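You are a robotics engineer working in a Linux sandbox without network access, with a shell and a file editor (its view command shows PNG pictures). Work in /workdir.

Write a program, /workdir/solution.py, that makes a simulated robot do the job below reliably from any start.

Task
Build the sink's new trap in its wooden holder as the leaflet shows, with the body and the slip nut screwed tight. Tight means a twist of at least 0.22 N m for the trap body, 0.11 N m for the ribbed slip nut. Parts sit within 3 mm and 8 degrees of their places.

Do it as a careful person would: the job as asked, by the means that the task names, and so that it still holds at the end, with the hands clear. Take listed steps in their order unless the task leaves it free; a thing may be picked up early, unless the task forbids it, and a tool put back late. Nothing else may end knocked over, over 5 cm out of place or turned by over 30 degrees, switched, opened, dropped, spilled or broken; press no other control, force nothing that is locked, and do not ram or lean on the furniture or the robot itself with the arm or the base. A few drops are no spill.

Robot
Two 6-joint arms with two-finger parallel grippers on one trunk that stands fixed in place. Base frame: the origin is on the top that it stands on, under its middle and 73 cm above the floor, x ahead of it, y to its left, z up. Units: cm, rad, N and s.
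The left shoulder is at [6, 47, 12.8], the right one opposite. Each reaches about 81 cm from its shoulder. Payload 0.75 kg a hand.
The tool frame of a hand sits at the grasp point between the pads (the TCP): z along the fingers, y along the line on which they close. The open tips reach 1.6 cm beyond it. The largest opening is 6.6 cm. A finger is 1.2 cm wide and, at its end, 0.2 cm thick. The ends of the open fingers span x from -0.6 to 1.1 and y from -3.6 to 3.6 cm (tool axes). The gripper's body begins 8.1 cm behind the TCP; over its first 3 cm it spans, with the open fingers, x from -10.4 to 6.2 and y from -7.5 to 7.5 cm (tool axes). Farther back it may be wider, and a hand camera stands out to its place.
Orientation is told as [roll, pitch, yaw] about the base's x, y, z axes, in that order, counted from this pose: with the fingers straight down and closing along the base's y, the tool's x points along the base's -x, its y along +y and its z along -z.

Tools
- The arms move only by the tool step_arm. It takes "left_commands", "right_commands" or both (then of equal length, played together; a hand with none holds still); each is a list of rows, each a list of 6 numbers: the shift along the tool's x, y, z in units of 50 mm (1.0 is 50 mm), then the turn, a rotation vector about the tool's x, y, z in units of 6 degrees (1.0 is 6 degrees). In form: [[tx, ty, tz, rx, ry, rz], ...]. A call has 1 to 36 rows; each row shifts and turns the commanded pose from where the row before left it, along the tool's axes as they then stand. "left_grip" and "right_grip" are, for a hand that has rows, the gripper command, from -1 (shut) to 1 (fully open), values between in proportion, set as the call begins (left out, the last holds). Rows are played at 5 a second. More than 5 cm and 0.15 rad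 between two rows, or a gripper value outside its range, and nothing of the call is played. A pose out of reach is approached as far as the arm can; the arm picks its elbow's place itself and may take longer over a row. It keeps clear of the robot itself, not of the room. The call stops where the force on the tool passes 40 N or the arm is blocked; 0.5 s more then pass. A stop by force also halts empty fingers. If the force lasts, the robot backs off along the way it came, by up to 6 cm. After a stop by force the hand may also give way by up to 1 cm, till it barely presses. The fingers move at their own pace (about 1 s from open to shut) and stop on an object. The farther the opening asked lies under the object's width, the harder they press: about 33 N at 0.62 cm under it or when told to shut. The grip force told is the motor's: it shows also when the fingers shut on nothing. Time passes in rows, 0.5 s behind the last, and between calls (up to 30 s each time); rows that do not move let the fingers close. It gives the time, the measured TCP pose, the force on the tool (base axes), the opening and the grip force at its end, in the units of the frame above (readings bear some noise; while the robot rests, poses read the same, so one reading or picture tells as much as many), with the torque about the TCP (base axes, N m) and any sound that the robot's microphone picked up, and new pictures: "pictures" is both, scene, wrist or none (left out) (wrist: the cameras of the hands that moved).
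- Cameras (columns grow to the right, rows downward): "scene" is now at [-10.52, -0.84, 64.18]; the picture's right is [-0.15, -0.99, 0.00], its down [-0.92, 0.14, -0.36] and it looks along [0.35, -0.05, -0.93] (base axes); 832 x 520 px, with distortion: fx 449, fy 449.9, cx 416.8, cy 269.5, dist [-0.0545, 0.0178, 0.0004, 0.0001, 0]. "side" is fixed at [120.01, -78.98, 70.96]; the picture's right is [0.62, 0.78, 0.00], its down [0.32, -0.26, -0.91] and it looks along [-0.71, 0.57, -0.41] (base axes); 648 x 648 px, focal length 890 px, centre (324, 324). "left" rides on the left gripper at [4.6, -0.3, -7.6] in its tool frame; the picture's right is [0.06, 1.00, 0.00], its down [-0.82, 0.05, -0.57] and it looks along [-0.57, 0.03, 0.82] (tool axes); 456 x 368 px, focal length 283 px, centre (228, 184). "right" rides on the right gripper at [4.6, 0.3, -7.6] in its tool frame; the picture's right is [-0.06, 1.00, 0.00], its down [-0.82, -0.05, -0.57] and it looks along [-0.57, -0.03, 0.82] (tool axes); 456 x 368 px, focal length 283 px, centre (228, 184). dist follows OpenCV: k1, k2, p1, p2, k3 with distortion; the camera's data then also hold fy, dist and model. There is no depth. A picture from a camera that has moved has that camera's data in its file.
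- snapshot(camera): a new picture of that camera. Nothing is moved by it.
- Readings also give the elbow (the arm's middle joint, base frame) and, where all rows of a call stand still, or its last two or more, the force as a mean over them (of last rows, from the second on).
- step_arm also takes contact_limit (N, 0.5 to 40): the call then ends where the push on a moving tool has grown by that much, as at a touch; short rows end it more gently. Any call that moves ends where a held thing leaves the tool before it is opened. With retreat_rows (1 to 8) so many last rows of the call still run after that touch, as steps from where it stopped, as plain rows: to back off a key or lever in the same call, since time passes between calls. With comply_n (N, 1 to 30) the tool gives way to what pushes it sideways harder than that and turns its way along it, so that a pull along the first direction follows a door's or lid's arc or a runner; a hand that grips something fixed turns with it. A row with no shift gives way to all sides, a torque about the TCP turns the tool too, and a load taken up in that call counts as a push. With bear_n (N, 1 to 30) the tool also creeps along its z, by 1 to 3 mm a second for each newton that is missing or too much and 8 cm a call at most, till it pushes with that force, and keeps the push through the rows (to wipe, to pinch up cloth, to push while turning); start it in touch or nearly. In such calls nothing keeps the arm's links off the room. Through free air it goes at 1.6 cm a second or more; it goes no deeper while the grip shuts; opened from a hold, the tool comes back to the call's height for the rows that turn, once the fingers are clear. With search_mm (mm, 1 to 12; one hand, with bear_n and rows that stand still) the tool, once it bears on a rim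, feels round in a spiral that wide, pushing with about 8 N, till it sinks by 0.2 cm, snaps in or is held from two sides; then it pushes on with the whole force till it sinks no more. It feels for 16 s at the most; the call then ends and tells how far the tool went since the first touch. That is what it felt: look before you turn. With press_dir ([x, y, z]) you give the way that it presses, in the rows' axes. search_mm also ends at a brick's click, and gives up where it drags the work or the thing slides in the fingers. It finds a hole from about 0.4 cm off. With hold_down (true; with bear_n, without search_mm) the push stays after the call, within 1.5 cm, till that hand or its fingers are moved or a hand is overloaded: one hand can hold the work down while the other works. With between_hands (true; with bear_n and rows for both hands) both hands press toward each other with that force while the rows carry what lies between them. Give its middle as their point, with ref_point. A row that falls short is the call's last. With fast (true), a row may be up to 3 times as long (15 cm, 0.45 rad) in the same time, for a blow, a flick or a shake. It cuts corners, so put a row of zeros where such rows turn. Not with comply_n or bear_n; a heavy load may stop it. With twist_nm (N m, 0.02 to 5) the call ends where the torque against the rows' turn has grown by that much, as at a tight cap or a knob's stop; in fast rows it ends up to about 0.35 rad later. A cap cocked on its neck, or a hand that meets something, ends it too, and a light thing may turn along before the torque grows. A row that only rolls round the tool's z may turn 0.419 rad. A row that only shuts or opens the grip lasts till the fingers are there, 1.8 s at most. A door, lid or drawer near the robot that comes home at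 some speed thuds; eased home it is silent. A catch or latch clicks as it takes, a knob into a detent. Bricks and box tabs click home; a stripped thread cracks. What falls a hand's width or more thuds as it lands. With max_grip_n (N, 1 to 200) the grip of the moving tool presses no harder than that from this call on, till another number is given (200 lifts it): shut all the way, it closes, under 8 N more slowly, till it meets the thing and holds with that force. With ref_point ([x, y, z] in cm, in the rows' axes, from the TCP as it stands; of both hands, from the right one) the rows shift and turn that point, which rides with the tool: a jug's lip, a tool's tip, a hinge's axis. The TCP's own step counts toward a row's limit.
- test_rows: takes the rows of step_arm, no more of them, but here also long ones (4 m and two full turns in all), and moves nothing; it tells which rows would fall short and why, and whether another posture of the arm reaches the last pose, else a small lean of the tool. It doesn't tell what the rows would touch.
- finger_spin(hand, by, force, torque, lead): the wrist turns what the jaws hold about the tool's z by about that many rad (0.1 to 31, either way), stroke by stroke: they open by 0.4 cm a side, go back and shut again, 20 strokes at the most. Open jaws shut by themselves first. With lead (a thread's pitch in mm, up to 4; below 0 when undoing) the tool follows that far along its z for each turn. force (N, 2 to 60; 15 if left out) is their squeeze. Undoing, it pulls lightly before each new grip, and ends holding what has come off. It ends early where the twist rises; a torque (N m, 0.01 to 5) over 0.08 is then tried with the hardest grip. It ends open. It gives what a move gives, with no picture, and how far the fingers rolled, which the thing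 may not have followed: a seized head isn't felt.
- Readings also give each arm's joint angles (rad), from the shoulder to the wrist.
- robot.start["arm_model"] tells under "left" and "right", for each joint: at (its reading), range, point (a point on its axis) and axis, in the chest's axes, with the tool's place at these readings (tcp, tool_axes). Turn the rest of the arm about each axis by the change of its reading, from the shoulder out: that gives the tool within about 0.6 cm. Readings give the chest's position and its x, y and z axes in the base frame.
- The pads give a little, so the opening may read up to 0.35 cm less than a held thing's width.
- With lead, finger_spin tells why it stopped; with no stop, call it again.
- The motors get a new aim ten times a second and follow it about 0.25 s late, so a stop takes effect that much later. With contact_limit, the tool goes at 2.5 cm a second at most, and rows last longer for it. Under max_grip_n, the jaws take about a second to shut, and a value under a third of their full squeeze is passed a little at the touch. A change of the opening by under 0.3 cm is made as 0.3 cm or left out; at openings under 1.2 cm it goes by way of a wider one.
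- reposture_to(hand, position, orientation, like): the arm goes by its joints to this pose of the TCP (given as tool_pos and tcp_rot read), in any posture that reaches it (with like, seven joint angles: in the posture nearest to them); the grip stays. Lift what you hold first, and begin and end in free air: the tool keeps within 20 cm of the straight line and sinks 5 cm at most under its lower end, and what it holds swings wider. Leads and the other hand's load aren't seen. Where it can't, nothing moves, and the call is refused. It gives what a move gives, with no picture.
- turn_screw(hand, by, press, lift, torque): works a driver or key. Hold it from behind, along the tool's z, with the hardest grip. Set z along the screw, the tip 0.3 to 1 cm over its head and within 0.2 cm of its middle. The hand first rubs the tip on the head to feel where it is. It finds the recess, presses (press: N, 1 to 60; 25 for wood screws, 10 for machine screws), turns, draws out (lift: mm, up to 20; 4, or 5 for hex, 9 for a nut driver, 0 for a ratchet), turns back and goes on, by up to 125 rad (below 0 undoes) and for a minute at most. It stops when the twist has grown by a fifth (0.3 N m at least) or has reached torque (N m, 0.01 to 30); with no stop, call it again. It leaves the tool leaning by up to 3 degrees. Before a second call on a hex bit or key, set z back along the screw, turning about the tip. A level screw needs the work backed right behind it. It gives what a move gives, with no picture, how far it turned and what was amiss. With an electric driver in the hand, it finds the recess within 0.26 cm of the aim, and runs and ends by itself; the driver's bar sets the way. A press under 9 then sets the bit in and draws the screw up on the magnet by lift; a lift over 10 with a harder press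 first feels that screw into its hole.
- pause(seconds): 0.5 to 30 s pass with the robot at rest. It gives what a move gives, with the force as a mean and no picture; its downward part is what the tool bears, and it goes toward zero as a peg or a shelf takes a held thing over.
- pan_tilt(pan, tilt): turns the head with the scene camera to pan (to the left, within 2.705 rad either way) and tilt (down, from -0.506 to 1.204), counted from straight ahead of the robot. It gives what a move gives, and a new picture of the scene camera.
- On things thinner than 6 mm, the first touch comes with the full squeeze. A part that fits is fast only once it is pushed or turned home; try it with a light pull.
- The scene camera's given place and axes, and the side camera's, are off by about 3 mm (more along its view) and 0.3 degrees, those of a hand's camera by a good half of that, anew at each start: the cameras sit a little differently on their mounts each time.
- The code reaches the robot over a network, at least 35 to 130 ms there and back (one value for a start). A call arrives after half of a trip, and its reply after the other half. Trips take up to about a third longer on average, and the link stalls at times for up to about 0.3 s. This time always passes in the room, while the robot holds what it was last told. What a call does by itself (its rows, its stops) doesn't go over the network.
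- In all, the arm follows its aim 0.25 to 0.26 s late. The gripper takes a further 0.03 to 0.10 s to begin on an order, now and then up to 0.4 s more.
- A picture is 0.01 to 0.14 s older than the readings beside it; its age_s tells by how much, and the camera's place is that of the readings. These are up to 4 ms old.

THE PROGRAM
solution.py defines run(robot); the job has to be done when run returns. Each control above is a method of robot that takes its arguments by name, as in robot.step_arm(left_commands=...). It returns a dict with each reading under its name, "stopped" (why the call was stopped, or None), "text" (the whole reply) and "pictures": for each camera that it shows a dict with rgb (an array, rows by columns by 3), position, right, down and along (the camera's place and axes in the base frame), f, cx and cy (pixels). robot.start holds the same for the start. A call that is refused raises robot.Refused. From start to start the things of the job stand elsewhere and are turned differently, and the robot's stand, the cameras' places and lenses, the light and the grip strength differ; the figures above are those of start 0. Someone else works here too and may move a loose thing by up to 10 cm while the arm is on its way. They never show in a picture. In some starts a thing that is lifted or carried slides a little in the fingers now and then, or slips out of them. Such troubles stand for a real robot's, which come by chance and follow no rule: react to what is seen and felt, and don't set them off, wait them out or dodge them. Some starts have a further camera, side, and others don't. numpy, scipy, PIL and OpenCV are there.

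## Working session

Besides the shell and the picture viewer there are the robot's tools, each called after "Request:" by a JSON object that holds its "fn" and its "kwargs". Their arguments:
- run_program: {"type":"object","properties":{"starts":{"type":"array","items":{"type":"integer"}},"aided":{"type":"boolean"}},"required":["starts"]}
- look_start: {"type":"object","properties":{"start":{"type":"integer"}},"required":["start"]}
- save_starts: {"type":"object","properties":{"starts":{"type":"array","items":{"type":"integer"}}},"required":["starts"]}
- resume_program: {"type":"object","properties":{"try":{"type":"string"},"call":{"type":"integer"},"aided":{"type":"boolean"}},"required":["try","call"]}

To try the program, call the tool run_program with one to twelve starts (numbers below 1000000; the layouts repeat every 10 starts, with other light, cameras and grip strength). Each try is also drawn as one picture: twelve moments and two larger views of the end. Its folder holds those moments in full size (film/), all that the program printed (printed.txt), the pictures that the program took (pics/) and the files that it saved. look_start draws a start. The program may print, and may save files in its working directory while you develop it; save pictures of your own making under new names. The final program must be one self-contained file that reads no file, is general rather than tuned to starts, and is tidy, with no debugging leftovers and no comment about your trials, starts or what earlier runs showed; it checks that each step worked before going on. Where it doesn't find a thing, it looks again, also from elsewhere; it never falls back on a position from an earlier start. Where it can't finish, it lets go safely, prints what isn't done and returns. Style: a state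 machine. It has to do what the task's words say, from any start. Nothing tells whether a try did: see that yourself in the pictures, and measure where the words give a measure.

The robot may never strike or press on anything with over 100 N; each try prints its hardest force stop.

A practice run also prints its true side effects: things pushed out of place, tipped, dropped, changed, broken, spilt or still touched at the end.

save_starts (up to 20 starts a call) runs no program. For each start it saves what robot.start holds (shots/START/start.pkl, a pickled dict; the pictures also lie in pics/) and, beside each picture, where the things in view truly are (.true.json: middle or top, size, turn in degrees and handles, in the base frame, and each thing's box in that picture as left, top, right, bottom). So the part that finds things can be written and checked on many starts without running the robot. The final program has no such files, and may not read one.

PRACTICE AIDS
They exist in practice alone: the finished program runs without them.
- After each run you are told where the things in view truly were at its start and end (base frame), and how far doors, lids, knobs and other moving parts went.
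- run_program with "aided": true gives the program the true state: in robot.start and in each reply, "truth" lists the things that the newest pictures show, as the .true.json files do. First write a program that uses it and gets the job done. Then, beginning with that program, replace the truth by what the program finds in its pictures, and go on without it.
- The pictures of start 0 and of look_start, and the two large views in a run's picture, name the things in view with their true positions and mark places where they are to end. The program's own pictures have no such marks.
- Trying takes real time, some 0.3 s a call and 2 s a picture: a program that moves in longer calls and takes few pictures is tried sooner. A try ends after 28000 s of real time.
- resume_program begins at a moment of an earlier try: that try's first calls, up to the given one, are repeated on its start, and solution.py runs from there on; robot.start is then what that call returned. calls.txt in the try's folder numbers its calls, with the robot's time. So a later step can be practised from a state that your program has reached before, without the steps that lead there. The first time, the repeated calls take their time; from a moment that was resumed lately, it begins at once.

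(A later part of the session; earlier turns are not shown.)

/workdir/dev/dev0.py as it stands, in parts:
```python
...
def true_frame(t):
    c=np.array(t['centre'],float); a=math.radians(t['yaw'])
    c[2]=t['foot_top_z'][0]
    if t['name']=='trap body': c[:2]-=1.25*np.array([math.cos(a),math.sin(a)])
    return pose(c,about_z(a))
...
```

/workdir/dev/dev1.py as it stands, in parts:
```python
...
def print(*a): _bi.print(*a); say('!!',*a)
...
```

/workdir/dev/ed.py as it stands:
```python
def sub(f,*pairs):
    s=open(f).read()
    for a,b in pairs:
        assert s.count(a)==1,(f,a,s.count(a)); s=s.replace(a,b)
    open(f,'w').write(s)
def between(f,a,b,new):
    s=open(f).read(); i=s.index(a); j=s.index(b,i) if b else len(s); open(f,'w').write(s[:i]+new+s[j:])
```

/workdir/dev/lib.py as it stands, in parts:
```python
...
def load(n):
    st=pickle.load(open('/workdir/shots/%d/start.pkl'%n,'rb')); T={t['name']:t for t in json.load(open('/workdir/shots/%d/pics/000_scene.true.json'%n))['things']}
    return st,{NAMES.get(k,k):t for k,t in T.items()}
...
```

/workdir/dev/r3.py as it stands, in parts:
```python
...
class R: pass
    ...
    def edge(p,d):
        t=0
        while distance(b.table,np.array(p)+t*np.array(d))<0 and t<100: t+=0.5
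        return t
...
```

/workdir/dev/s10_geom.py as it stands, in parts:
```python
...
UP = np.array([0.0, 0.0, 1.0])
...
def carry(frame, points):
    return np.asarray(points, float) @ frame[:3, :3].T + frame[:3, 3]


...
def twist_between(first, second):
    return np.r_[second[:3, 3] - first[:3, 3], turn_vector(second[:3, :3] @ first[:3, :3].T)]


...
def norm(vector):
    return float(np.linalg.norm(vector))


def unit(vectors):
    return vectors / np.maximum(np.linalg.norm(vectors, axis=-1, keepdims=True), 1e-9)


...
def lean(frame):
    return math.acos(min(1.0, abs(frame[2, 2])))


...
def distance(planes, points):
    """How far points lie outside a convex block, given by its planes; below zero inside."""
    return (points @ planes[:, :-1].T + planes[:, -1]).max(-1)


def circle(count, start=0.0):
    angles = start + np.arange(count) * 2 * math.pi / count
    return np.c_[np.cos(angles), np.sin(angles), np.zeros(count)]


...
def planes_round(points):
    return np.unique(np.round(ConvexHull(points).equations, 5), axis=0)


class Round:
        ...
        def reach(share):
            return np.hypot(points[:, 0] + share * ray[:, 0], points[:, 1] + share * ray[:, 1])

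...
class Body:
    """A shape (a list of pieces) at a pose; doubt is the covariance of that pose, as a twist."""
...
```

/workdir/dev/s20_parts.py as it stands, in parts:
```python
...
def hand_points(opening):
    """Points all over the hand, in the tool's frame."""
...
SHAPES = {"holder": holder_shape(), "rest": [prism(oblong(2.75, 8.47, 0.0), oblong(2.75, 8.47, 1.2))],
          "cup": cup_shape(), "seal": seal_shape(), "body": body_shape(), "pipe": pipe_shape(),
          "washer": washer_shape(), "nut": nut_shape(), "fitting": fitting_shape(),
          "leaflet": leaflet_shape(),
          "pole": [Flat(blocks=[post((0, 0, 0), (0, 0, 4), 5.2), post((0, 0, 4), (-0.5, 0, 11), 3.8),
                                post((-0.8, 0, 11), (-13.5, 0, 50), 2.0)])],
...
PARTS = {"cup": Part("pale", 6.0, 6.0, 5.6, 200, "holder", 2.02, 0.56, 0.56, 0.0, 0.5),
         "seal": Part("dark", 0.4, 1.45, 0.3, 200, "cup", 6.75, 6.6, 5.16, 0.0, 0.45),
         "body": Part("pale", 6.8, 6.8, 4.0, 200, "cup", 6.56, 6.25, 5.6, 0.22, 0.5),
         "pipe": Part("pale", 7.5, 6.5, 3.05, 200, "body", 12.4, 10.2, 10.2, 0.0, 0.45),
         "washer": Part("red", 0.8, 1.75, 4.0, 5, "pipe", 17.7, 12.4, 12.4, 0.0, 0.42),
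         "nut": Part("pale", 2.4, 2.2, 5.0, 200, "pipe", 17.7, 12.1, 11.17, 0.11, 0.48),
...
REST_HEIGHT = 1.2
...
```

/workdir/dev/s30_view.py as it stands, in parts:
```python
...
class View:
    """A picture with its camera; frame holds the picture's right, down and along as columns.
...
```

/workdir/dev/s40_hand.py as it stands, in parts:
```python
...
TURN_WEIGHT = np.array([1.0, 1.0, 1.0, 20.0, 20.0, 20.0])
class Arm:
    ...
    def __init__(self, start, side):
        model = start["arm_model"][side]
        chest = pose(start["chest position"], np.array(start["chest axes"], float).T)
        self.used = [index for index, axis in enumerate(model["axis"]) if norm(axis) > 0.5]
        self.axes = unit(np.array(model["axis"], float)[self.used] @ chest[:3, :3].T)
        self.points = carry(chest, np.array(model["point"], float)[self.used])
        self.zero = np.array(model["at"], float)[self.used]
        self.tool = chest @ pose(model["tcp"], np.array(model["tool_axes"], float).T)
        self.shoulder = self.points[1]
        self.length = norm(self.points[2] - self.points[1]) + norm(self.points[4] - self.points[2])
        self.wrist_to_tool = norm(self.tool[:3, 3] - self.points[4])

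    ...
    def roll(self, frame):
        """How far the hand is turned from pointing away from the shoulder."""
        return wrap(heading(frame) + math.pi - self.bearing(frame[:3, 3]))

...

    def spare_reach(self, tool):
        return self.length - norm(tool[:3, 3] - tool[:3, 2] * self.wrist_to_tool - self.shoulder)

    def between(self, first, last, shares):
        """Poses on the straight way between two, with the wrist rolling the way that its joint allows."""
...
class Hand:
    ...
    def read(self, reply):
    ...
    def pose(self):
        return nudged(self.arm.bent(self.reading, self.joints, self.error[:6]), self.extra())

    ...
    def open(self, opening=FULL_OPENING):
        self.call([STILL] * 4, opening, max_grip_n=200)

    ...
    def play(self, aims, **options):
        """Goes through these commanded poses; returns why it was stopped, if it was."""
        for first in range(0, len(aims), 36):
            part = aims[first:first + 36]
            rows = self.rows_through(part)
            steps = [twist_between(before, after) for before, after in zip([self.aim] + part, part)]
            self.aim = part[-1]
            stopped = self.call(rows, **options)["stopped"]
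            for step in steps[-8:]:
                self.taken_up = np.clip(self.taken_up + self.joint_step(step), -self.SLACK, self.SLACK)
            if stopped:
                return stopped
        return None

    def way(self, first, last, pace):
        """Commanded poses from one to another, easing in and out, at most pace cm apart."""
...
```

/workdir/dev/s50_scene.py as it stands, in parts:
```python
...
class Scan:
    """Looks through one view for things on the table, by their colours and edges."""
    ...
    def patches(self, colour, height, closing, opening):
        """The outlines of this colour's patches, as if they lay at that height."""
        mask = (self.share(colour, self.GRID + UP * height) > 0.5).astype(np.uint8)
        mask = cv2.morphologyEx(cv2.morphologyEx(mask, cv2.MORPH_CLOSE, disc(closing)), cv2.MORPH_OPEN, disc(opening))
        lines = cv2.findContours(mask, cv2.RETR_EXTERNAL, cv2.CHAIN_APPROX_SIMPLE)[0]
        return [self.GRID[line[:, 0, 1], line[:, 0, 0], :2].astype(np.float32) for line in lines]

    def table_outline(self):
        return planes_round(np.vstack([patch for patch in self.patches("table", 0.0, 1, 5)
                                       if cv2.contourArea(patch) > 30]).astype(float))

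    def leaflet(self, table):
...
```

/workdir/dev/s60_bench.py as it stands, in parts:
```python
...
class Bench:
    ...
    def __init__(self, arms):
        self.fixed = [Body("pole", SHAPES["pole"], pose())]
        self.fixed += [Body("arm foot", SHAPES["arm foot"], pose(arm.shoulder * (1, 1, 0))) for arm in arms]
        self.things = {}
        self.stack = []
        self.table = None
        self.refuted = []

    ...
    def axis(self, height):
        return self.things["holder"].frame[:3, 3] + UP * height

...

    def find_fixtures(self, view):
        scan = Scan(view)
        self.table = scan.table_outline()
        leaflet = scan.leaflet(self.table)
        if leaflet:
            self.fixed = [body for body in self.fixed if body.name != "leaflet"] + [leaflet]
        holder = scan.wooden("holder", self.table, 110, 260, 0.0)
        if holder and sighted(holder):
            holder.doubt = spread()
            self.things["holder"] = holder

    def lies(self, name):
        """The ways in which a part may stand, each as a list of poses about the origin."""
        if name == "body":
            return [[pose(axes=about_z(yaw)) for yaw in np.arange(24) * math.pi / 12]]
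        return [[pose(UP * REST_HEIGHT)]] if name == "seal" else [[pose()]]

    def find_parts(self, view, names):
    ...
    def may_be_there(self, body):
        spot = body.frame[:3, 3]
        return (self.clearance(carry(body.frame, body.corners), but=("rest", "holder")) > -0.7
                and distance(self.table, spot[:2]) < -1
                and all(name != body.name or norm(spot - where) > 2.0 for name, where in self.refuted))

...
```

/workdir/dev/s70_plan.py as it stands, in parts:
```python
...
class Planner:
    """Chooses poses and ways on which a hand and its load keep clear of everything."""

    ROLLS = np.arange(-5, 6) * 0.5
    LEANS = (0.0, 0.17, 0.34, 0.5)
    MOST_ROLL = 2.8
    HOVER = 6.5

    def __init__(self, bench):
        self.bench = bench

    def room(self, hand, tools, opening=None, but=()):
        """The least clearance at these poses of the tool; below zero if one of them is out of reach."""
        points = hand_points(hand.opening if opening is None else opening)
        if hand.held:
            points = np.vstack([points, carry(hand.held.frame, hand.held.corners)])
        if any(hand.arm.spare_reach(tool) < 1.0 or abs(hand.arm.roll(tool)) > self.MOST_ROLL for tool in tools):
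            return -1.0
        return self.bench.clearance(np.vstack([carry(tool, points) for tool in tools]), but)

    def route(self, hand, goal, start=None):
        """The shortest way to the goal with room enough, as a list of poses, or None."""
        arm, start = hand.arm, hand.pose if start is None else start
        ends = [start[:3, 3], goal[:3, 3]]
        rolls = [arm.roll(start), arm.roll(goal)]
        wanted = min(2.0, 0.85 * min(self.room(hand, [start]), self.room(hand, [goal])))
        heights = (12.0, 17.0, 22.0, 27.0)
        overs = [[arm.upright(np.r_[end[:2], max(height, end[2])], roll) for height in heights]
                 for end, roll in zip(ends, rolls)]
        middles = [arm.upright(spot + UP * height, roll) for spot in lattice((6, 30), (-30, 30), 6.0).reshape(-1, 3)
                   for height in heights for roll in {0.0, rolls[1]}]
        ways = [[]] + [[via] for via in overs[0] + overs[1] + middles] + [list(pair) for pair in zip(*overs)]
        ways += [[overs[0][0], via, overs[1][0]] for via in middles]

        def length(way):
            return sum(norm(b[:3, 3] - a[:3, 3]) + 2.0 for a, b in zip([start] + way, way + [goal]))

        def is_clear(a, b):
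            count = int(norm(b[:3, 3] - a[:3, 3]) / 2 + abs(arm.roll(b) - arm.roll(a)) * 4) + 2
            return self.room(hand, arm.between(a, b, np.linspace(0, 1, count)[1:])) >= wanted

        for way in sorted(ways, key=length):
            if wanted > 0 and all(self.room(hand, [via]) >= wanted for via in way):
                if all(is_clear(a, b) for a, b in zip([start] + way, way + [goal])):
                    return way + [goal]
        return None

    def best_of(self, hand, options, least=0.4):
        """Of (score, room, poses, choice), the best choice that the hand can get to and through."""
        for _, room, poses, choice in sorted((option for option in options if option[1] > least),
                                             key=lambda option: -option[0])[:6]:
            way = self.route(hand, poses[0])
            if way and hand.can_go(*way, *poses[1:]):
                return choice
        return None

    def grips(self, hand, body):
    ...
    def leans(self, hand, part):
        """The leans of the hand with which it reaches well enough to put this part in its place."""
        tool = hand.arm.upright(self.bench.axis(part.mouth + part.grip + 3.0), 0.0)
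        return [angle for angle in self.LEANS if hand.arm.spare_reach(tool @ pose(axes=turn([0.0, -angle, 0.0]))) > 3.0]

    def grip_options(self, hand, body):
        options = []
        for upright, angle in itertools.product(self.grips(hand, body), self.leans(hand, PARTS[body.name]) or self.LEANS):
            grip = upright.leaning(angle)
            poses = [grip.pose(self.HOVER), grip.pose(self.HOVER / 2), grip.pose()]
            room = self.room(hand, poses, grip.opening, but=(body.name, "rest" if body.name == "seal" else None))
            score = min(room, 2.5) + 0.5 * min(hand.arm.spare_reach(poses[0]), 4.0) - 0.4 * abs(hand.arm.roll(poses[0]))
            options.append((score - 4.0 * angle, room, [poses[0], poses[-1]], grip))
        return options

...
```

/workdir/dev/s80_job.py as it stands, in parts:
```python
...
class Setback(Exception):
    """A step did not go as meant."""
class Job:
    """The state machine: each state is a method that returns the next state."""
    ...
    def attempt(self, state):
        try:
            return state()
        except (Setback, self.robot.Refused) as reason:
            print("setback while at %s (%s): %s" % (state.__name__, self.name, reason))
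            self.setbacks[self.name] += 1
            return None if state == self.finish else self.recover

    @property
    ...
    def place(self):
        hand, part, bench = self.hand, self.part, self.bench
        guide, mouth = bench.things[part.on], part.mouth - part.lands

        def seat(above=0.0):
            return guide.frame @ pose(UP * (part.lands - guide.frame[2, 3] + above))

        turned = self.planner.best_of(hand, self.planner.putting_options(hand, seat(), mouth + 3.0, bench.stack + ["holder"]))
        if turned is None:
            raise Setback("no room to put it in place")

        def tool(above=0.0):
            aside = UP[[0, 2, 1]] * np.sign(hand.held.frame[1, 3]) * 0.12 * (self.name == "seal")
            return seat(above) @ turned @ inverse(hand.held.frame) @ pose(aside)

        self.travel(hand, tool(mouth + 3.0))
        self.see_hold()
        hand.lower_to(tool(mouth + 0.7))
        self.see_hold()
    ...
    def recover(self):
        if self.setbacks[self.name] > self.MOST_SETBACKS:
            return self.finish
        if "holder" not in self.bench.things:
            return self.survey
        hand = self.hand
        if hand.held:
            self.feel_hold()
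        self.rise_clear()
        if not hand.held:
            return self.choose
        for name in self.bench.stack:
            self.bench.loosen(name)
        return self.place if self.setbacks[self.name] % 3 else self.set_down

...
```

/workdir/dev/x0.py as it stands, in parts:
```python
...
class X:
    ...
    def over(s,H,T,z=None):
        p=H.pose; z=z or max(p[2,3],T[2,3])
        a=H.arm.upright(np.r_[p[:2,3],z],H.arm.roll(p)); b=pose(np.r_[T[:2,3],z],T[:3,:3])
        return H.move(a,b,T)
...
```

View /workdir/shots/2/pics/000_side.png

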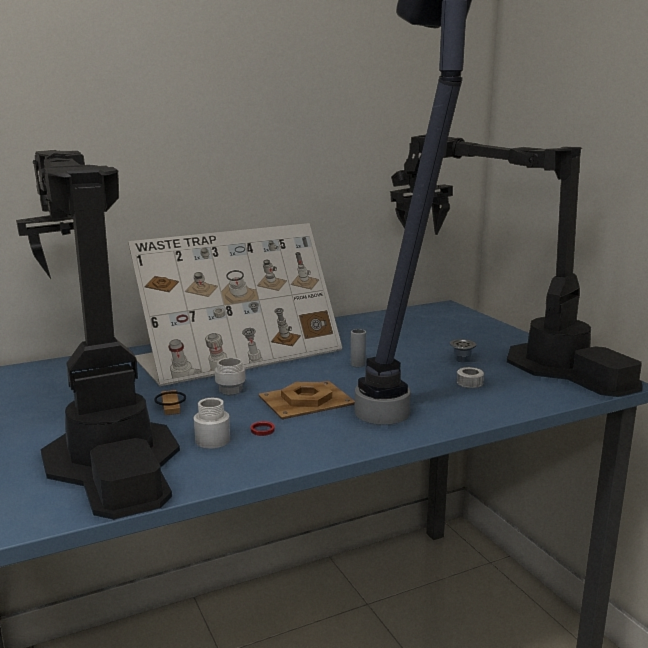

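```bash
cd /workdir/dev && cat > /tmp/e.py <<'E'
exec(open('ed.py').read())
sub('s40_hand.py',
("""        self.length = norm(self.points[2] - self.points[1]) + norm(self.points[4] - self.points[2])
""","""        self.upper, self.lower = norm(self.points[2] - self.points[1]), norm(self.points[4] - self.points[2])
"""),
("""    def spare_reach(self, tool):
        return self.length - norm(tool[:3, 3] - tool[:3, 2] * self.wrist_to_tool - self.shoulder)
""","""    def to_wrist(self, tool):
        return tool[:3, 3] - tool[:3, 2] * self.wrist_to_tool - self.shoulder

    def spare_reach(self, tool):
        return self.upper + self.lower - norm(self.to_wrist(tool))

    def elbow(self, tool):
        \"\"\"The spot of the table's plane that the elbow is over.\"\"\"
        wrist = self.to_wrist(tool)
        bend = (self.upper ** 2 + norm(wrist) ** 2 - self.lower ** 2) / (2 * self.upper * norm(wrist))
        rise = math.atan2(wrist[2], norm(wrist[:2])) + math.acos(min(1.0, bend))
        return self.shoulder[:2] + unit(wrist[:2]) * self.upper * math.cos(rise)
"""))
sub('s50_scene.py',
("""    def table_outline(self):
        return planes_round(np.vstack([patch for patch in self.patches("table", 0.0, 1, 5)
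                                       if cv2.contourArea(patch) > 30]).astype(float))
""","""    def table_points(self):
        return [patch for patch in self.patches("table", 0.0, 1, 5) if cv2.contourArea(patch) > 30]
"""))
sub('s60_bench.py',
("""        self.table = None
""","""        self.table_points, self.table = [arm.shoulder[:2] + circle(4)[:, :2] for arm in arms], None
"""),
("""    def find_fixtures(self, view):
        scan = Scan(view)
        self.table = scan.table_outline()
""","""    def scan(self, view):
        scan = Scan(view)
        self.table_points += scan.table_points()
        self.table = planes_round(np.vstack(self.table_points))
        return scan

    def find_fixtures(self, view):
        scan = self.scan(view)
"""),
("""        return [[pose(UP * REST_HEIGHT)]] if name == "seal" else [[pose()]]
""","""        return [[pose(UP * REST_HEIGHT)], [pose()]] if name == "seal" else [[pose()]]
"""),
("""        scan = Scan(view)
        if "seal" in names:""","""        scan = self.scan(view)
        if "seal" in names:"""),
("""        spot = body.frame[:3, 3]
        return (self""","""        spot, rest = body.frame[:3, 3], self.things.get("rest")
        if body.name == "seal" and rest and (spot[2] > REST_HEIGHT / 2) != (rest.clearance(spot[None] * (1, 1, 0)) < 0.8):
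            return False
        return (self"""))
sub('s70_plan.py',
("""    HOVER = 6.5

    def __init__(self, bench):
        self.bench = bench

    def room(self, hand, tools, opening=None, but=()):
        \"\"\"The least clearance at these poses of the tool; below zero if one of them is out of reach.\"\"\"
        points = hand_points(hand.opening if opening is None else opening)
        if hand.held:
            points = np.vstack([points, carry(hand.held.frame, hand.held.corners)])
        if any(hand.arm.spare_reach(tool) < 1.0 or abs(hand.arm.roll(tool)) > self.MOST_ROLL for tool in tools):
            return -1.0
        return self.bench.clearance(np.vstack([carry(tool, points) for tool in tools]), but)
""","""    HOVER = 6.5
    ELBOW_OVERHANG = 8.0

    def __init__(self, bench):
        self.bench = bench
        self.shunned = []

    def clearance(self, hand, tools, opening=None, but=()):
        \"\"\"The least clearance at these poses of the tool. A wall may stand not far beyond the table's edge.\"\"\"
        points = hand_points(hand.opening if opening is None else opening)
        if hand.held:
            points = np.vstack([points, carry(hand.held.frame, hand.held.corners)])
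        overhang = distance(self.bench.table, np.array([hand.arm.elbow(tool) for tool in tools])).max()
        return min(self.bench.clearance(np.vstack([carry(tool, points) for tool in tools]), but), self.ELBOW_OVERHANG - overhang)

    def room(self, hand, tools, opening=None, but=()):
        \"\"\"That clearance, or less than zero if one of the poses is out of reach.\"\"\"
        if any(hand.arm.spare_reach(tool) < 1.0 or abs(hand.arm.roll(tool)) > self.MOST_ROLL for tool in tools):
            return -1.0
        return self.clearance(hand, tools, opening, but)
"""),
("min(self.room(hand, [start]), self.room(hand, [goal]))","min(self.clearance(hand, [start]), self.room(hand, [goal]))"),
("return self.room(hand, arm.between(a, b,","return self.clearance(hand, arm.between(a, b,"),
("""        for _, room, poses, choice in sorted((option for option in options if option[1] > least),
                                             key=lambda option: -option[0])[:6]:
""","""        def merit(option):
            return option[0] - 2.0 * sum(norm(twist_between(option[2][0], tool) * TURN_WEIGHT) < 14 for tool in self.shunned)

        for _, _, poses, choice in sorted((option for option in options if option[1] > least), key=merit, reverse=True)[:6]:
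"""),
("""        options = []
        for upright, angle in itertools.product(self.grips(hand, body), self.leans(hand, PARTS[body.name]) or self.LEANS):
""","""        options, far_enough = [], self.leans(hand, PARTS[body.name])
        for upright, angle in itertools.product(self.grips(hand, body), self.LEANS):
"""),
("options.append((score - 4.0 * angle, room,","options.append((score - 4.0 * angle - 5.0 * (angle not in far_enough), room,"))
sub('s80_job.py',
("""        if stopped:
            raise Setback(stopped)

    def park""","""        if stopped:
            self.planner.shunned.append(goal)
            raise Setback(stopped)

    def park"""),
("""            raise Setback("no room to put it in place")
""","""            self.setbacks[self.name] += 1
            return self.set_down if self.setbacks[self.name] <= self.MOST_SETBACKS else self.finish
"""),
("""        if "holder" not in self.bench.things:
            return self.survey
""","""        if "holder" not in self.bench.things or not any(hand.calibrated for hand in self.hands):
            return self.survey
"""))
E
python3 /tmp/e.py && ./mk.sh dev0.py dev1.py && cat > r4.py <<'E'
exec(open('/workdir/dev/lib.py').read())
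import time
class R:
    def test_rows(s,**k): return {}
for n in map(int,sys.argv[1:]):
    st,T=load(n); r=R(); r.start=st; job=Job(r); b=job.bench; P=job.planner
    b.find_fixtures(View(st['pictures']['scene']))
    for k,t in T.items():
        if k in SHAPES and k not in('holder',): b.things[k]=Body(k,SHAPES[k],true_frame(t))
    out=[]
    for name in PARTS:
        if name not in b.things: out.append(name+' ?'); continue
        body=b.things[name]; best=None
        for h in job.hands:
            o=[x for x in P.grip_options(h,body) if x[1]>0.25]
            if o:
                x=max(o,key=lambda x:x[0])
                if best is None or x[0]>best[0][0]: best=(x,h)
        if best:
            x,h=best; g=x[3].pose(6.5); out.append('%s %s s%.1f r%.1f l%.2f ro%.1f e%.0f'%(name,h.side[0],x[0],x[1],lean(g),h.arm.roll(g),h.arm.elbow(g)[1]))
        else: out.append(name+' NONE')
        body.frame=pose(b.axis(PARTS[name].home))
    print(n,' | '.join(out))
E
python3 r4.py $(seq 0 29)
```

```text
0 cup r s4.5 r2.9 l0.00 ro0.0 e-34 | seal r s4.5 r2.7 l0.00 ro0.1 e-43 | body r s4.5 r4.0 l0.00 ro0.0 e-48 | pipe r s3.8 r2.0 l0.00 ro0.5 e-48 | washer r s4.5 r4.0 l0.00 ro0.0 e-24 | nut l s2.5 r3.9 l0.50 ro0.0 e52 | fitting r s2.7 r4.0 l0.34 ro0.0 e-22
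1 cup l s4.3 r2.5 l0.00 ro0.5 e40 | seal l s3.9 r4.0 l0.00 ro-1.5 e54 | body l s4.5 r4.0 l0.00 ro0.0 e48 | pipe l s3.8 r3.0 l0.17 ro0.0 e45 | washer l s3.8 r3.2 l0.17 ro0.0 e23 | nut r s3.1 r2.9 l0.34 ro0.0 e-45 | fitting r s3.1 r4.0 l0.34 ro0.0 e-52
2 cup l s4.5 r3.8 l0.00 ro0.0 e45 | seal l s4.3 r3.5 l0.00 ro0.5 e52 | body l s4.5 r3.8 l0.00 ro0.0 e60 | pipe l s3.4 r4.0 l0.17 ro0.0 e24 | washer l s4.5 r3.2 l0.00 ro0.0 e47 | nut r s2.3 r2.5 l0.50 ro-0.5 e-56 | fitting r s1.9 r4.0 l0.50 ro-1.5 e-51
3 cup l s4.5 r2.8 l0.00 ro0.0 e60 | seal l s3.9 r4.0 l0.00 ro1.5 e49 | body l s4.5 r4.0 l0.00 ro0.0 e36 | pipe l s3.8 r4.0 l0.17 ro0.0 e27 | washer r s3.1 r4.0 l0.34 ro0.0 e-56 | nut r s2.9 r2.7 l0.34 ro-0.5 e-55 | fitting l s2.4 r1.8 l0.34 ro0.0 e42
4 cup l s4.5 r2.5 l0.00 ro0.0 e39 | seal l s4.5 r4.0 l0.00 ro-0.1 e51 | body l s4.1 r3.3 l0.00 ro-1.0 e41 | pipe r s3.1 r2.2 l0.17 ro-1.0 e-40 | washer r s4.1 r3.5 l0.00 ro1.0 e-43 | nut r s4.5 r3.9 l0.00 ro0.0 e-57 | fitting r s4.4 r2.4 l0.00 ro0.0 e-42
5 cup l s4.3 r3.2 l0.00 ro-0.5 e49 | seal l s4.2 r2.7 l0.00 ro0.8 e44 | body l s4.5 r4.0 l0.00 ro0.0 e48 | pipe l s3.9 r2.1 l0.00 ro-0.5 e36 | washer l s1.5 r1.5 l0.50 ro0.0 e43 | nut r s3.1 r4.0 l0.34 ro0.0 e-48 | fitting r s3.1 r4.0 l0.34 ro0.0 e-51
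6 cup r s3.8 r4.0 l0.17 ro0.0 e-37 | seal r s2.6 r2.3 l0.34 ro0.9 e-43 | body r s3.1 r4.0 l0.34 ro0.0 e-51 | pipe l s4.5 r3.6 l0.00 ro0.0 e58 | washer l s3.5 r1.7 l0.00 ro0.5 e47 | nut l s4.5 r2.9 l0.00 ro0.0 e31 | fitting l s4.5 r4.0 l0.00 ro0.0 e44
7 cup r s4.5 r3.4 l0.00 ro0.0 e-48 | seal r s4.0 r3.3 l0.00 ro-1.2 e-55 | body r s4.3 r3.0 l0.00 ro-0.5 e-41 | pipe r s4.5 r3.1 l0.00 ro0.0 e-45 | washer r s4.5 r2.8 l0.00 ro0.0 e-27 | nut l s3.8 r4.0 l0.17 ro0.0 e58 | fitting l s3.1 r4.0 l0.34 ro0.0 e47
8 cup r s4.5 r4.0 l0.00 ro0.0 e-49 | seal l s4.5 r4.0 l0.00 ro0.1 e31 | body l s3.8 r2.8 l0.17 ro0.0 e56 | pipe r s4.5 r4.0 l0.00 ro0.0 e-40 | washer r s4.3 r3.7 l0.00 ro-0.5 e-45 | nut r s4.5 r4.0 l0.00 ro0.0 e-49 | fitting r s4.5 r4.0 l0.00 ro0.0 e-44
9 cup r s4.5 r4.0 l0.00 ro0.0 e-46 | seal r s4.2 r3.3 l0.00 ro0.7 e-54 | body r s4.5 r4.0 l0.00 ro0.0 e-47 | pipe l s3.8 r4.0 l0.17 ro0.0 e48 | washer l s3.8 r4.0 l0.17 ro0.0 e52 | nut l s3.1 r4.0 l0.34 ro0.0 e39 | fitting r s4.5 r3.1 l0.00 ro-0.0 e-32
10 cup r s4.5 r3.1 l0.00 ro0.0 e-34 | seal r s3.7 r2.7 l0.00 ro-2.1 e-42 | body r s4.5 r4.0 l0.00 ro0.0 e-48 | pipe r s3.8 r3.0 l0.17 ro0.0 e-51 | washer r s4.5 r4.0 l0.00 ro0.0 e-24 | nut l s2.5 r4.0 l0.50 ro0.0 e52 | fitting r s2.7 r4.0 l0.34 ro0.0 e-22
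11 cup l s4.3 r2.5 l0.00 ro0.5 e40 | seal l s3.9 r4.0 l0.00 ro-1.5 e54 | body l s4.5 r3.7 l0.00 ro0.0 e48 | pipe l s3.8 r2.9 l0.17 ro0.0 e45 | washer l s3.8 r3.2 l0.17 ro0.0 e23 | nut r s3.1 r2.9 l0.34 ro0.0 e-45 | fitting r s3.1 r4.0 l0.34 ro0.0 e-52
12 cup l s4.5 r3.8 l0.00 ro0.0 e45 | seal l s4.3 r3.6 l0.00 ro0.5 e52 | body l s4.5 r3.8 l0.00 ro0.0 e60 | pipe l s3.3 r4.0 l0.17 ro0.0 e24 | washer l s4.5 r3.2 l0.00 ro0.0 e47 | nut r s2.3 r2.8 l0.50 ro-0.5 e-56 | fitting r s1.9 r4.0 l0.50 ro-1.5 e-51
13 cup l s4.5 r2.8 l0.00 ro0.0 e60 | seal l s3.9 r4.0 l0.00 ro1.5 e49 | body l s4.5 r4.0 l0.00 ro0.0 e36 | pipe l s3.8 r3.8 l0.17 ro0.0 e27 | washer r s3.8 r4.0 l0.17 ro0.0 e-52 | nut r s3.8 r4.0 l0.17 ro-0.0 e-53 | fitting l s2.4 r1.8 l0.34 ro0.0 e42
14 cup l s4.5 r2.5 l0.00 ro0.0 e39 | seal l s4.0 r4.0 l0.00 ro1.3 e54 | body l s4.1 r3.3 l0.00 ro-1.0 e41 | pipe r s3.1 r2.2 l0.17 ro-1.0 e-40 | washer r s4.1 r3.5 l0.00 ro1.0 e-43 | nut r s4.5 r3.8 l0.00 ro0.0 e-57 | fitting r s4.5 r2.5 l0.00 ro0.0 e-42
15 cup l s4.3 r3.2 l0.00 ro-0.5 e49 | seal l s4.2 r2.6 l0.00 ro0.7 e47 | body l s4.5 r4.0 l0.00 ro0.0 e48 | pipe l s4.0 r2.2 l0.00 ro-0.5 e36 | washer l s2.0 r2.0 l0.50 ro0.0 e43 | nut r s3.1 r4.0 l0.34 ro0.0 e-48 | fitting r s3.1 r4.0 l0.34 ro0.0 e-51
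16 cup r s3.8 r4.0 l0.17 ro0.0 e-37 | seal r s3.6 r4.0 l0.17 ro-0.4 e-42 | body r s3.1 r4.0 l0.34 ro0.0 e-51 | pipe l s4.5 r3.6 l0.00 ro0.0 e58 | washer l s3.3 r1.5 l0.00 ro0.5 e47 | nut l s4.5 r3.1 l0.00 ro0.0 e31 | fitting l s4.5 r4.0 l0.00 ro0.0 e44
17 cup r s4.5 r3.4 l0.00 ro0.0 e-48 | seal r s4.0 r3.3 l0.00 ro-1.2 e-55 | body r s4.3 r3.0 l0.00 ro-0.5 e-41 | pipe r s4.5 r2.7 l0.00 ro0.0 e-45 | washer r s3.9 r1.9 l0.00 ro0.0 e-27 | nut l s3.8 r4.0 l0.17 ro0.0 e58 | fitting l s3.1 r4.0 l0.34 ro0.0 e47
18 cup r s4.5 r4.0 l0.00 ro0.0 e-49 | seal l s4.5 r4.0 l0.00 ro0.1 e31 | body l s3.6 r2.5 l0.17 ro0.5 e56 | pipe r s4.5 r4.0 l0.00 ro0.0 e-40 | washer r s4.3 r3.7 l0.00 ro-0.5 e-45 | nut r s4.5 r4.0 l0.00 ro0.0 e-49 | fitting r s4.5 r4.0 l0.00 ro0.0 e-44
19 cup r s4.5 r4.0 l0.00 ro0.0 e-46 | seal r s4.2 r3.7 l0.00 ro0.7 e-54 | body r s4.5 r4.0 l0.00 ro0.0 e-47 | pipe l s3.8 r4.0 l0.17 ro0.0 e48 | washer l s3.8 r3.8 l0.17 ro0.0 e52 | nut l s3.8 r4.0 l0.17 ro0.0 e37 | fitting r s4.5 r3.3 l0.00 ro0.0 e-32
20 cup r s4.5 r3.0 l0.00 ro0.0 e-34 | seal r s3.7 r2.7 l0.00 ro-2.1 e-42 | body r s4.5 r4.0 l0.00 ro0.0 e-48 | pipe r s3.9 r2.1 l0.00 ro0.5 e-48 | washer r s4.5 r4.0 l0.00 ro0.0 e-24 | nut l s2.5 r4.0 l0.50 ro0.0 e52 | fitting r s2.7 r4.0 l0.34 ro0.0 e-22
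21 cup l s4.3 r2.5 l0.00 ro0.5 e40 | seal l s3.9 r4.0 l0.00 ro-1.5 e54 | body l s4.5 r4.0 l0.00 ro0.0 e48 | pipe l s3.8 r3.0 l0.17 ro0.0 e45 | washer l s3.8 r3.2 l0.17 ro0.0 e23 | nut r s3.8 r4.0 l0.17 ro0.0 e-42 | fitting r s3.1 r4.0 l0.34 ro0.0 e-52
22 cup l s4.5 r3.8 l0.00 ro0.0 e45 | seal l s4.3 r3.1 l0.00 ro0.5 e52 | body l s4.5 r3.8 l0.00 ro0.0 e59 | pipe l s3.4 r4.0 l0.17 ro0.0 e24 | washer l s4.5 r2.6 l0.00 ro0.0 e47 | nut r s2.3 r2.5 l0.50 ro-0.5 e-56 | fitting r s1.9 r4.0 l0.50 ro1.5 e-49
23 cup l s4.5 r2.8 l0.00 ro0.0 e60 | seal l s3.9 r4.0 l0.00 ro1.5 e49 | body l s4.5 r3.9 l0.00 ro0.0 e36 | pipe l s3.8 r4.0 l0.17 ro0.0 e27 | washer r s3.1 r4.0 l0.34 ro0.0 e-56 | nut r s2.7 r4.0 l0.34 ro-1.0 e-52 | fitting l s2.2 r1.5 l0.34 ro0.0 e42
24 cup l s4.5 r2.5 l0.00 ro0.0 e39 | seal l s4.0 r4.0 l0.00 ro1.3 e54 | body l s4.1 r3.3 l0.00 ro-1.0 e41 | pipe r s3.1 r2.2 l0.17 ro-1.0 e-40 | washer r s4.1 r3.5 l0.00 ro1.0 e-43 | nut r s4.5 r3.8 l0.00 ro0.0 e-57 | fitting r s4.5 r2.9 l0.00 ro0.0 e-42
25 cup l s4.3 r3.2 l0.00 ro-0.5 e49 | seal l s4.2 r2.6 l0.00 ro0.7 e47 | body l s4.5 r4.0 l0.00 ro0.0 e48 | pipe l s4.1 r2.3 l0.00 ro-0.5 e36 | washer l s2.0 r2.0 l0.50 ro0.0 e43 | nut r s3.1 r4.0 l0.34 ro0.0 e-48 | fitting r s3.1 r4.0 l0.34 ro0.0 e-51
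26 cup r s3.8 r4.0 l0.17 ro0.0 e-37 | seal r s3.6 r4.0 l0.17 ro-0.4 e-42 | body r s3.1 r4.0 l0.34 ro0.0 e-51 | pipe l s4.5 r3.6 l0.00 ro0.0 e58 | washer l s3.4 r1.6 l0.00 ro0.5 e47 | nut l s4.5 r2.9 l0.00 ro0.0 e31 | fitting l s4.5 r4.0 l0.00 ro0.0 e44
27 cup r s4.5 r3.4 l0.00 ro0.0 e-48 | seal r s4.0 r3.3 l0.00 ro-1.2 e-55 | body r s4.3 r3.1 l0.00 ro-0.5 e-41 | pipe r s4.5 r2.9 l0.00 ro0.0 e-45 | washer r s4.5 r2.6 l0.00 ro-0.0 e-27 | nut l s2.7 r3.4 l0.34 ro-1.0 e56 | fitting l s3.1 r4.0 l0.34 ro0.0 e47
28 cup r s4.5 r4.0 l0.00 ro0.0 e-49 | seal l s4.5 r4.0 l0.00 ro0.1 e31 | body l s3.8 r3.9 l0.17 ro0.0 e56 | pipe r s4.5 r4.0 l0.00 ro0.0 e-40 | washer r s4.3 r3.7 l0.00 ro-0.5 e-45 | nut r s4.5 r4.0 l0.00 ro0.0 e-49 | fitting r s4.5 r4.0 l0.00 ro0.0 e-44
29 cup r s4.5 r4.0 l0.00 ro0.0 e-46 | seal r s4.2 r4.0 l0.00 ro0.7 e-54 | body r s4.5 r4.0 l0.00 ro0.0 e-47 | pipe l s3.8 r4.0 l0.17 ro0.0 e48 | washer l s3.8 r4.0 l0.17 ro0.0 e52 | nut l s3.8 r4.0 l0.17 ro0.0 e37 | fitting r s4.5 r3.7 l0.00 ro0.0 e-32
```

Request:
{"fn": "run_program", "kwargs": {"starts": [100,103,105,106], "aided": true}}

```text
start 100: the program ran to its end; ended at 4 s after 1 calls; force stops 0; side effects: none; picture: runs/039_start100/film.png
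truly, at the start (base frame, cm): trap cup middle [21.3, -7.7, 3.0], turned -168.0 degrees; black seal middle [-4.6, -18.8, 1.4], turned 80.0 degrees; inlet pipe middle [6.2, -20.0, 3.8], turned -115.0 degrees; red washer middle [19.6, 4.9, 0.4], turned -85.0 degrees; steel waste fitting middle [16.3, 13.8, 2.0], turned -174.0 degrees; trap body middle [20.0, -24.9, 3.4], turned -121.0 degrees; ribbed slip nut middle [22.0, 22.8, 1.2], turned 107.0 degrees
truly, at the end (base frame, cm): trap cup middle [21.3, -7.7, 3.0], turned -168.0 degrees; black seal middle [-4.6, -18.8, 1.4], turned 80.0 degrees; inlet pipe middle [6.2, -20.0, 3.8], turned -115.0 degrees; red washer middle [19.6, 4.9, 0.4], turned -85.0 degrees; steel waste fitting middle [16.3, 13.8, 2.0], turned -174.0 degrees; trap body middle [20.0, -24.9, 3.4], turned -121.0 degrees; ribbed slip nut middle [22.0, 22.8, 1.2], turned 107.0 degrees
setback while at survey (cup): no clear way
setback while at survey (cup): no clear way
setback while at survey (cup): no clear way
setback while at survey (cup): no clear way
setback while at survey (cup): no clear way

start 103: the program ran to its end; ended at 656 s after 428 calls; force stops 0; side effects: none; picture: runs/039_start103/film.png
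truly, at the start (base frame, cm): trap cup middle [10.3, 32.3, 3.0], turned 32.0 degrees; black seal middle [14.7, 21.6, 1.4], turned -74.0 degrees; inlet pipe middle [28.4, -3.9, 3.8], turned -33.0 degrees; red washer middle [3.7, -23.0, 0.4], turned -175.0 degrees; steel waste fitting middle [7.1, 8.3, 2.0], turned -96.0 degrees; trap body middle [30.1, 12.2, 3.4], turned 54.0 degrees; ribbed slip nut middle [19.4, -28.3, 1.2], turned 127.0 degrees; trap leaflet middle [49.5, 8.7, 13.3], turned -89.0 degrees; seal rest middle [14.7, 21.6, 0.6], turned -74.0 degrees
truly, at the end (base frame, cm): trap cup middle [16.0, 5.0, 3.6], turned 27.0 degrees; black seal middle [16.0, 5.0, 5.4], turned -164.0 degrees; inlet pipe middle [16.0, 5.0, 13.9], turned -46.0 degrees; red washer middle [16.0, 5.0, 12.8], turned 172.0 degrees; steel waste fitting middle [16.0, 4.9, 18.0], turned -78.0 degrees; trap body middle [14.8, 4.6, 9.0], turned -162.0 degrees; ribbed slip nut middle [16.0, 5.0, 12.4], turned 150.0 degrees; seal rest middle [14.6, 21.7, 0.6], turned -74.0 degrees; trap leaflet middle [49.5, 8.7, 13.3], turned -89.0 degrees
body: twist 0.51 N m
nut: twist 0.33 N m

start 105: the program ran to its end; ended at 670 s after 438 calls; force stops 0; side effects: none; picture: runs/039_start105/film.png
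truly, at the start (base frame, cm): trap cup middle [9.6, 21.5, 3.0], turned -162.0 degrees; black seal middle [20.1, 22.5, 1.4], turned -107.0 degrees; inlet pipe middle [25.5, 11.3, 3.8], turned -170.0 degrees; red washer middle [3.6, 8.9, 0.4], turned -69.0 degrees; steel waste fitting middle [4.7, -17.6, 2.0], turned 114.0 degrees; trap body middle [-0.9, 20.3, 3.4], turned -25.0 degrees; ribbed slip nut middle [20.2, -19.1, 1.2], turned -155.0 degrees; trap leaflet middle [39.1, 13.1, 13.3], turned -91.0 degrees; seal rest middle [20.1, 22.5, 0.6], turned -107.0 degrees
truly, at the end (base frame, cm): trap cup middle [16.0, 5.0, 3.6], turned -153.0 degrees; black seal middle [16.0, 5.0, 5.4], turned -170.0 degrees; inlet pipe middle [16.0, 5.0, 13.9], turned -152.0 degrees; red washer middle [16.0, 5.0, 12.8], turned -54.0 degrees; steel waste fitting middle [15.9, 5.0, 18.0], turned 100.0 degrees; trap body middle [14.8, 5.3, 9.0], turned 168.0 degrees; ribbed slip nut middle [16.0, 5.0, 12.4], turned -161.0 degrees; seal rest middle [20.0, 22.6, 0.6], turned -108.0 degrees; trap leaflet middle [39.1, 13.1, 13.3], turned -91.0 degrees
body: twist 0.35 N m
nut: twist 0.39 N m

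start 106: the program ran to its end; ended at 684 s after 452 calls; force stops 0; side effects: none; picture: runs/039_start106/film.png
truly, at the start (base frame, cm): trap cup middle [22.9, -7.6, 3.0], turned -85.0 degrees; black seal middle [5.2, -11.1, 1.4], turned 54.0 degrees; inlet pipe middle [14.4, 33.6, 3.8], turned -76.0 degrees; red washer middle [11.9, 22.4, 0.4], turned -9.0 degrees; steel waste fitting middle [23.0, 22.0, 2.0], turned -167.0 degrees; trap body middle [20.3, -18.4, 3.4], turned 73.0 degrees; ribbed slip nut middle [23.4, 5.3, 1.2], turned 40.0 degrees
truly, at the end (base frame, cm): trap cup middle [9.0, 10.0, 3.6], turned -33.0 degrees; black seal middle [9.0, 10.0, 5.4], turned 2.0 degrees; inlet pipe middle [9.0, 10.0, 13.9], turned -116.0 degrees; red washer middle [9.0, 10.0, 12.8], turned -51.0 degrees; steel waste fitting middle [8.9, 10.0, 18.0], turned 158.0 degrees; trap body middle [9.0, 8.7, 9.0], turned -91.0 degrees; ribbed slip nut middle [9.0, 10.0, 12.4], turned 32.0 degrees; seal rest middle [5.3, -11.1, 0.6], turned 54.0 degrees
setback while at place (cup): it sticks 6.9 mm above its seat
body: twist 0.36 N m
nut: twist 0.46 N m
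```

```bash
cd /workdir/runs; cat 039_start100/log.txt | head -12 | cut -c1-200; ls 039_start100/pics; grep -v "move\|lower\|rise" 039_start106/log.txt | sed -n 1,45p | cut -c1-330
```

```text
== cup survey call 0 t 0 real 0 cpu 1 left  
      move l reach 21 z 26 roll -0.0 sag [ 0.7 -0.5  0.7] [-0.2 -0.5 -0. ] miss [-0.5  0.1  1.9]
      route None to [ 24. -36.  26.] 0.0s
!! setback while at survey (cup): no clear way
== cup recover call 1 t 4 real 5 cpu 2 left  true [21.3, -7.7] z0.0 yaw -168.0 tilt 0
== cup survey call 1 t 4 real 5 cpu 2 left  true [21.3, -7.7] z0.0 yaw -168.0 tilt 0
      route None to [ 24. -36.  26.] 0.0s
!! setback while at survey (cup): no clear way
== cup recover call 1 t 4 real 5 cpu 2 left  true [21.3, -7.7] z0.0 yaw -168.0 tilt 0
== cup survey call 1 t 4 real 5 cpu 2 left  true [21.3, -7.7] z0.0 yaw -168.0 tilt 0
      route None to [ 24. -36.  26.] 0.0s
!! setback while at survey (cup): no clear way
000_left.json
000_left.png
000_right.json
000_right.png
000_scene.json
000_scene.png
000_side.json
000_side.png
== cup survey call 0 t 0 real 0 cpu 1 left  
      scan 1 ['cup', 'seal', 'body', 'pipe', 'washer', 'nut', 'fitting'] -> holder [ 9. 10. -0.] 0.67 rest [  5.3 -11.   -0. ] 0.71 washer [11.9 22.3 -0. ] 0.82 pipe [14.3 33.4 -0. ] 0.92 seal [  5.2 -11.    1.2] 0.86 cup [22.8 -7.6 -0. ] 0.82 body [ 19.9 -19.5  -0. ] 0.75 nut [23.3  5.3 -0. ] 0.68 fitting [22.8 21.8  0. ] 0.70 
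== cup choose call 3 t 10 real 24 cpu 10 left  true [22.9, -7.6] z0.0 yaw -85.0 tilt 0
      mount True [ 4.72  0.32 -7.42]
   look 2 r holder 0.79/413 washer 0.77/71 pipe 0.77/39 nut 0.25/71 fitting 0.65/82 | d 14.9mm 4.0deg 1.4s
   look 3 r holder 0.85/512 washer 0.76/89 pipe 0.74/43 nut 0.88/49 | d 1.1mm 0.2deg 0.2s
   look 4 r holder 0.78/474 washer 0.86/50 nut 0.75/81 fitting 0.69/86 | d 1.8mm 0.4deg 0.1s
      grip right lean 0.17 roll 0.0 0.1s
== cup pick call 14 t 32 real 44 cpu 12 right est [22.85 -7.56 -0.  ] 0.0deg true [22.9, -7.6] z0.0 yaw -85.0 tilt 0
   look 5 r rest 0.36/11 cup 0.84/225 body 0.78/120 nut 0.87/123 fitting 0.76/17 | d 3.3mm 0.2deg 0.6s
      yaw True 35.2
   look 6 r holder 0.94/47 cup 0.92/170 nut 0.87/142 fitting 0.58/78 | d 0.9mm 0.2deg 0.1s
   look 7 r holder 0.88/8 cup 0.95/244 nut 0.87/151 fitting 0.69/84 | d 0.5mm 0.1deg 0.1s
   look 8 r cup 0.86/292 nut 0.87/162 fitting 0.65/82 | d 0.3mm 0.1deg 0.1s
      shut w5.61
   look 9 r [cup 0.76/283 at [0.78 0.04 6.01] ax [-9.9 -0.6]] holder 0.89/47 nut 0.97/36 fitting 0.63/51 | d 0.3mm 0.0deg 0.2s
== cup place call 33 t 57 real 70 cpu 14 right  true [23.0, -7.2] z6.3 yaw -92.0 tilt 0
   look 10 r [cup 0.80/282 at [0.78 0.03 6.01] ax [-9.9 -0.5]] holder 0.81/184 | d 0.8mm 0.1deg 0.1s
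   look 11 r [cup 0.80/282 at [0.78 0.03 6.01] ax [-10.   -0.6]] holder 0.85/200 washer 0.90/10 | d 0.3mm 0.1deg 0.1s
      land (0.7 0.3 18.2|2) (1.1 0.7 16.8|2) (0.4 -0.1 11.9|1) (0.3 0.2 11.6|6)
   look 12 r [cup 0.82/283 at [0.78 0.03 6.01] ax [-10.   -0.6]] holder 0.86/181 washer 0.90/10 | d 0.1mm 0.0deg 0.1s
      pocket 0.17 -55.4/7.78|-1 -52.6/7.74|-1 -49.7/7.58|-0 -47.9/7.50|-1
      land (-0.1 -0.5 11.7|-1) (-0.5 -0.1 11.3|-1) (-0.3 -0.4 9.7|-0) (-0.1 -0.3 8.9|-1) (-1.3 1.5 7.1|5) (-1.3 1.5 7.0|5) (-1.3 1.5 6.9|7)
!! setback while at place (cup): it sticks 6.9 mm above its seat
== cup recover call 55 t 80 real 109 cpu 15 right  true [8.9, 10.1] z1.1 yaw -27.0 tilt 2
== cup place call 56 t 82 real 111 cpu 15 right  true [9.0, 10.2] z4.0 yaw -26.0 tilt 1
   look 13 r [cup 0.80/287 at [0.86 0.03 6.  ] ax [-10.9  -0.6]] holder 0.80/182 | d 0.1mm 0.0deg 0.1s
   look 14 r [cup 0.82/287 at [0.87 0.04 5.99] ax [-11.   -0.6]] holder 0.82/194 washer 0.67/18 | d 0.1mm 0.0deg 0.1s
      land (0.6 -0.0 17.8|1) (0.7 1.2 17.4|1) (0.4 -0.1 12.6|2) (0.1 0.5 12.0|2) (0.1 0.6 12.0|6) (0.1 0.6 12.0|6) (0.0 0.8 12.0|7)
   look 15 r [cup 0.82/287 at [0.88 0.03 5.99] ax [-11.1  -0.6]] holder 0.84/184 washer 0.94/17 | d 0.2mm 0.1deg 0.1s
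      pocket 0.20 -56.5/7.81|-1 -53.5/7.75|-1 -50.7/7.64|-1 -47.6/7.52|-1
      land (0.4 -0.2 12.1|-1) (0.9 -0.4 11.5|-1) (-0.3 -0.2 10.4|-1) (-0.3 -0.0 9.2|-1) (-0.8 0.4 4.6|2) (-0.4 0.4 3.3|3) (-0.6 0.5 1.1|4) (-0.8 0.8 0.7|8)
== cup check call 83 t 108 real 149 cpu 15 right  true [9.0, 10.0] z0.6 yaw -27.0 tilt 1
   look 16 r holder 0.86/198 washer 0.94/17 cup 0.89/225 | d 0.2mm 0.1deg 0.1s
== seal choose call 86 t 112 real 153 cpu 16 right est [-0.02  0.02  0.62] 0.3deg true [9.0, 10.0] z0.6 yaw -27.0 tilt 0
      grip right lean 0.34 roll 0.9 0.1s
== seal pick call 87 t 112 real 153 cpu 16 right est [  5.21 -11.02   1.2 ] 0.0deg true [5.2, -11.1] z1.2 yaw 54.0 tilt 0
      open 1.40 w1.39
   look 17 r holder 0.83/36 rest 0.81/95 seal 0.90/213 | d 1.6mm 0.2deg 0.2s
   look 18 r rest 0.92/87 seal 0.86/286 | d 0.3mm 0.1deg 0.1s
   look 19 r rest 0.88/104 seal 0.77/275 | d 0.3mm 0.2deg 0.1s
      shut w0.31
   look 20 r [seal 0.68/214 at [ 0.38 -2.69  1.5 ] ax [-18.8   1.3]] holder 0.58/48 rest 0.77/84 | d 0.9mm 0.1deg 0.1s
== seal place call 104 t 138 real 178 cpu 16 right  true [5.3, -11.0] z7.6 yaw 54.0 tilt 1
   look 21 r [seal 0.73/217 at [ 0.39 -2.71  1.59] ax [-16.9   1.5]] holder 0.86/144 fitting 0.54/46 cup 0.87/178 | d 0.6mm 0.0deg 0.2s
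```

Request:
{"fn": "save_starts", "kwargs": {"starts": [100]}}

```text
shots/100: start.pkl, pics/000_scene.true.json, pics/000_right.true.json, pics/000_left.true.json, pics/000_side.true.json
```

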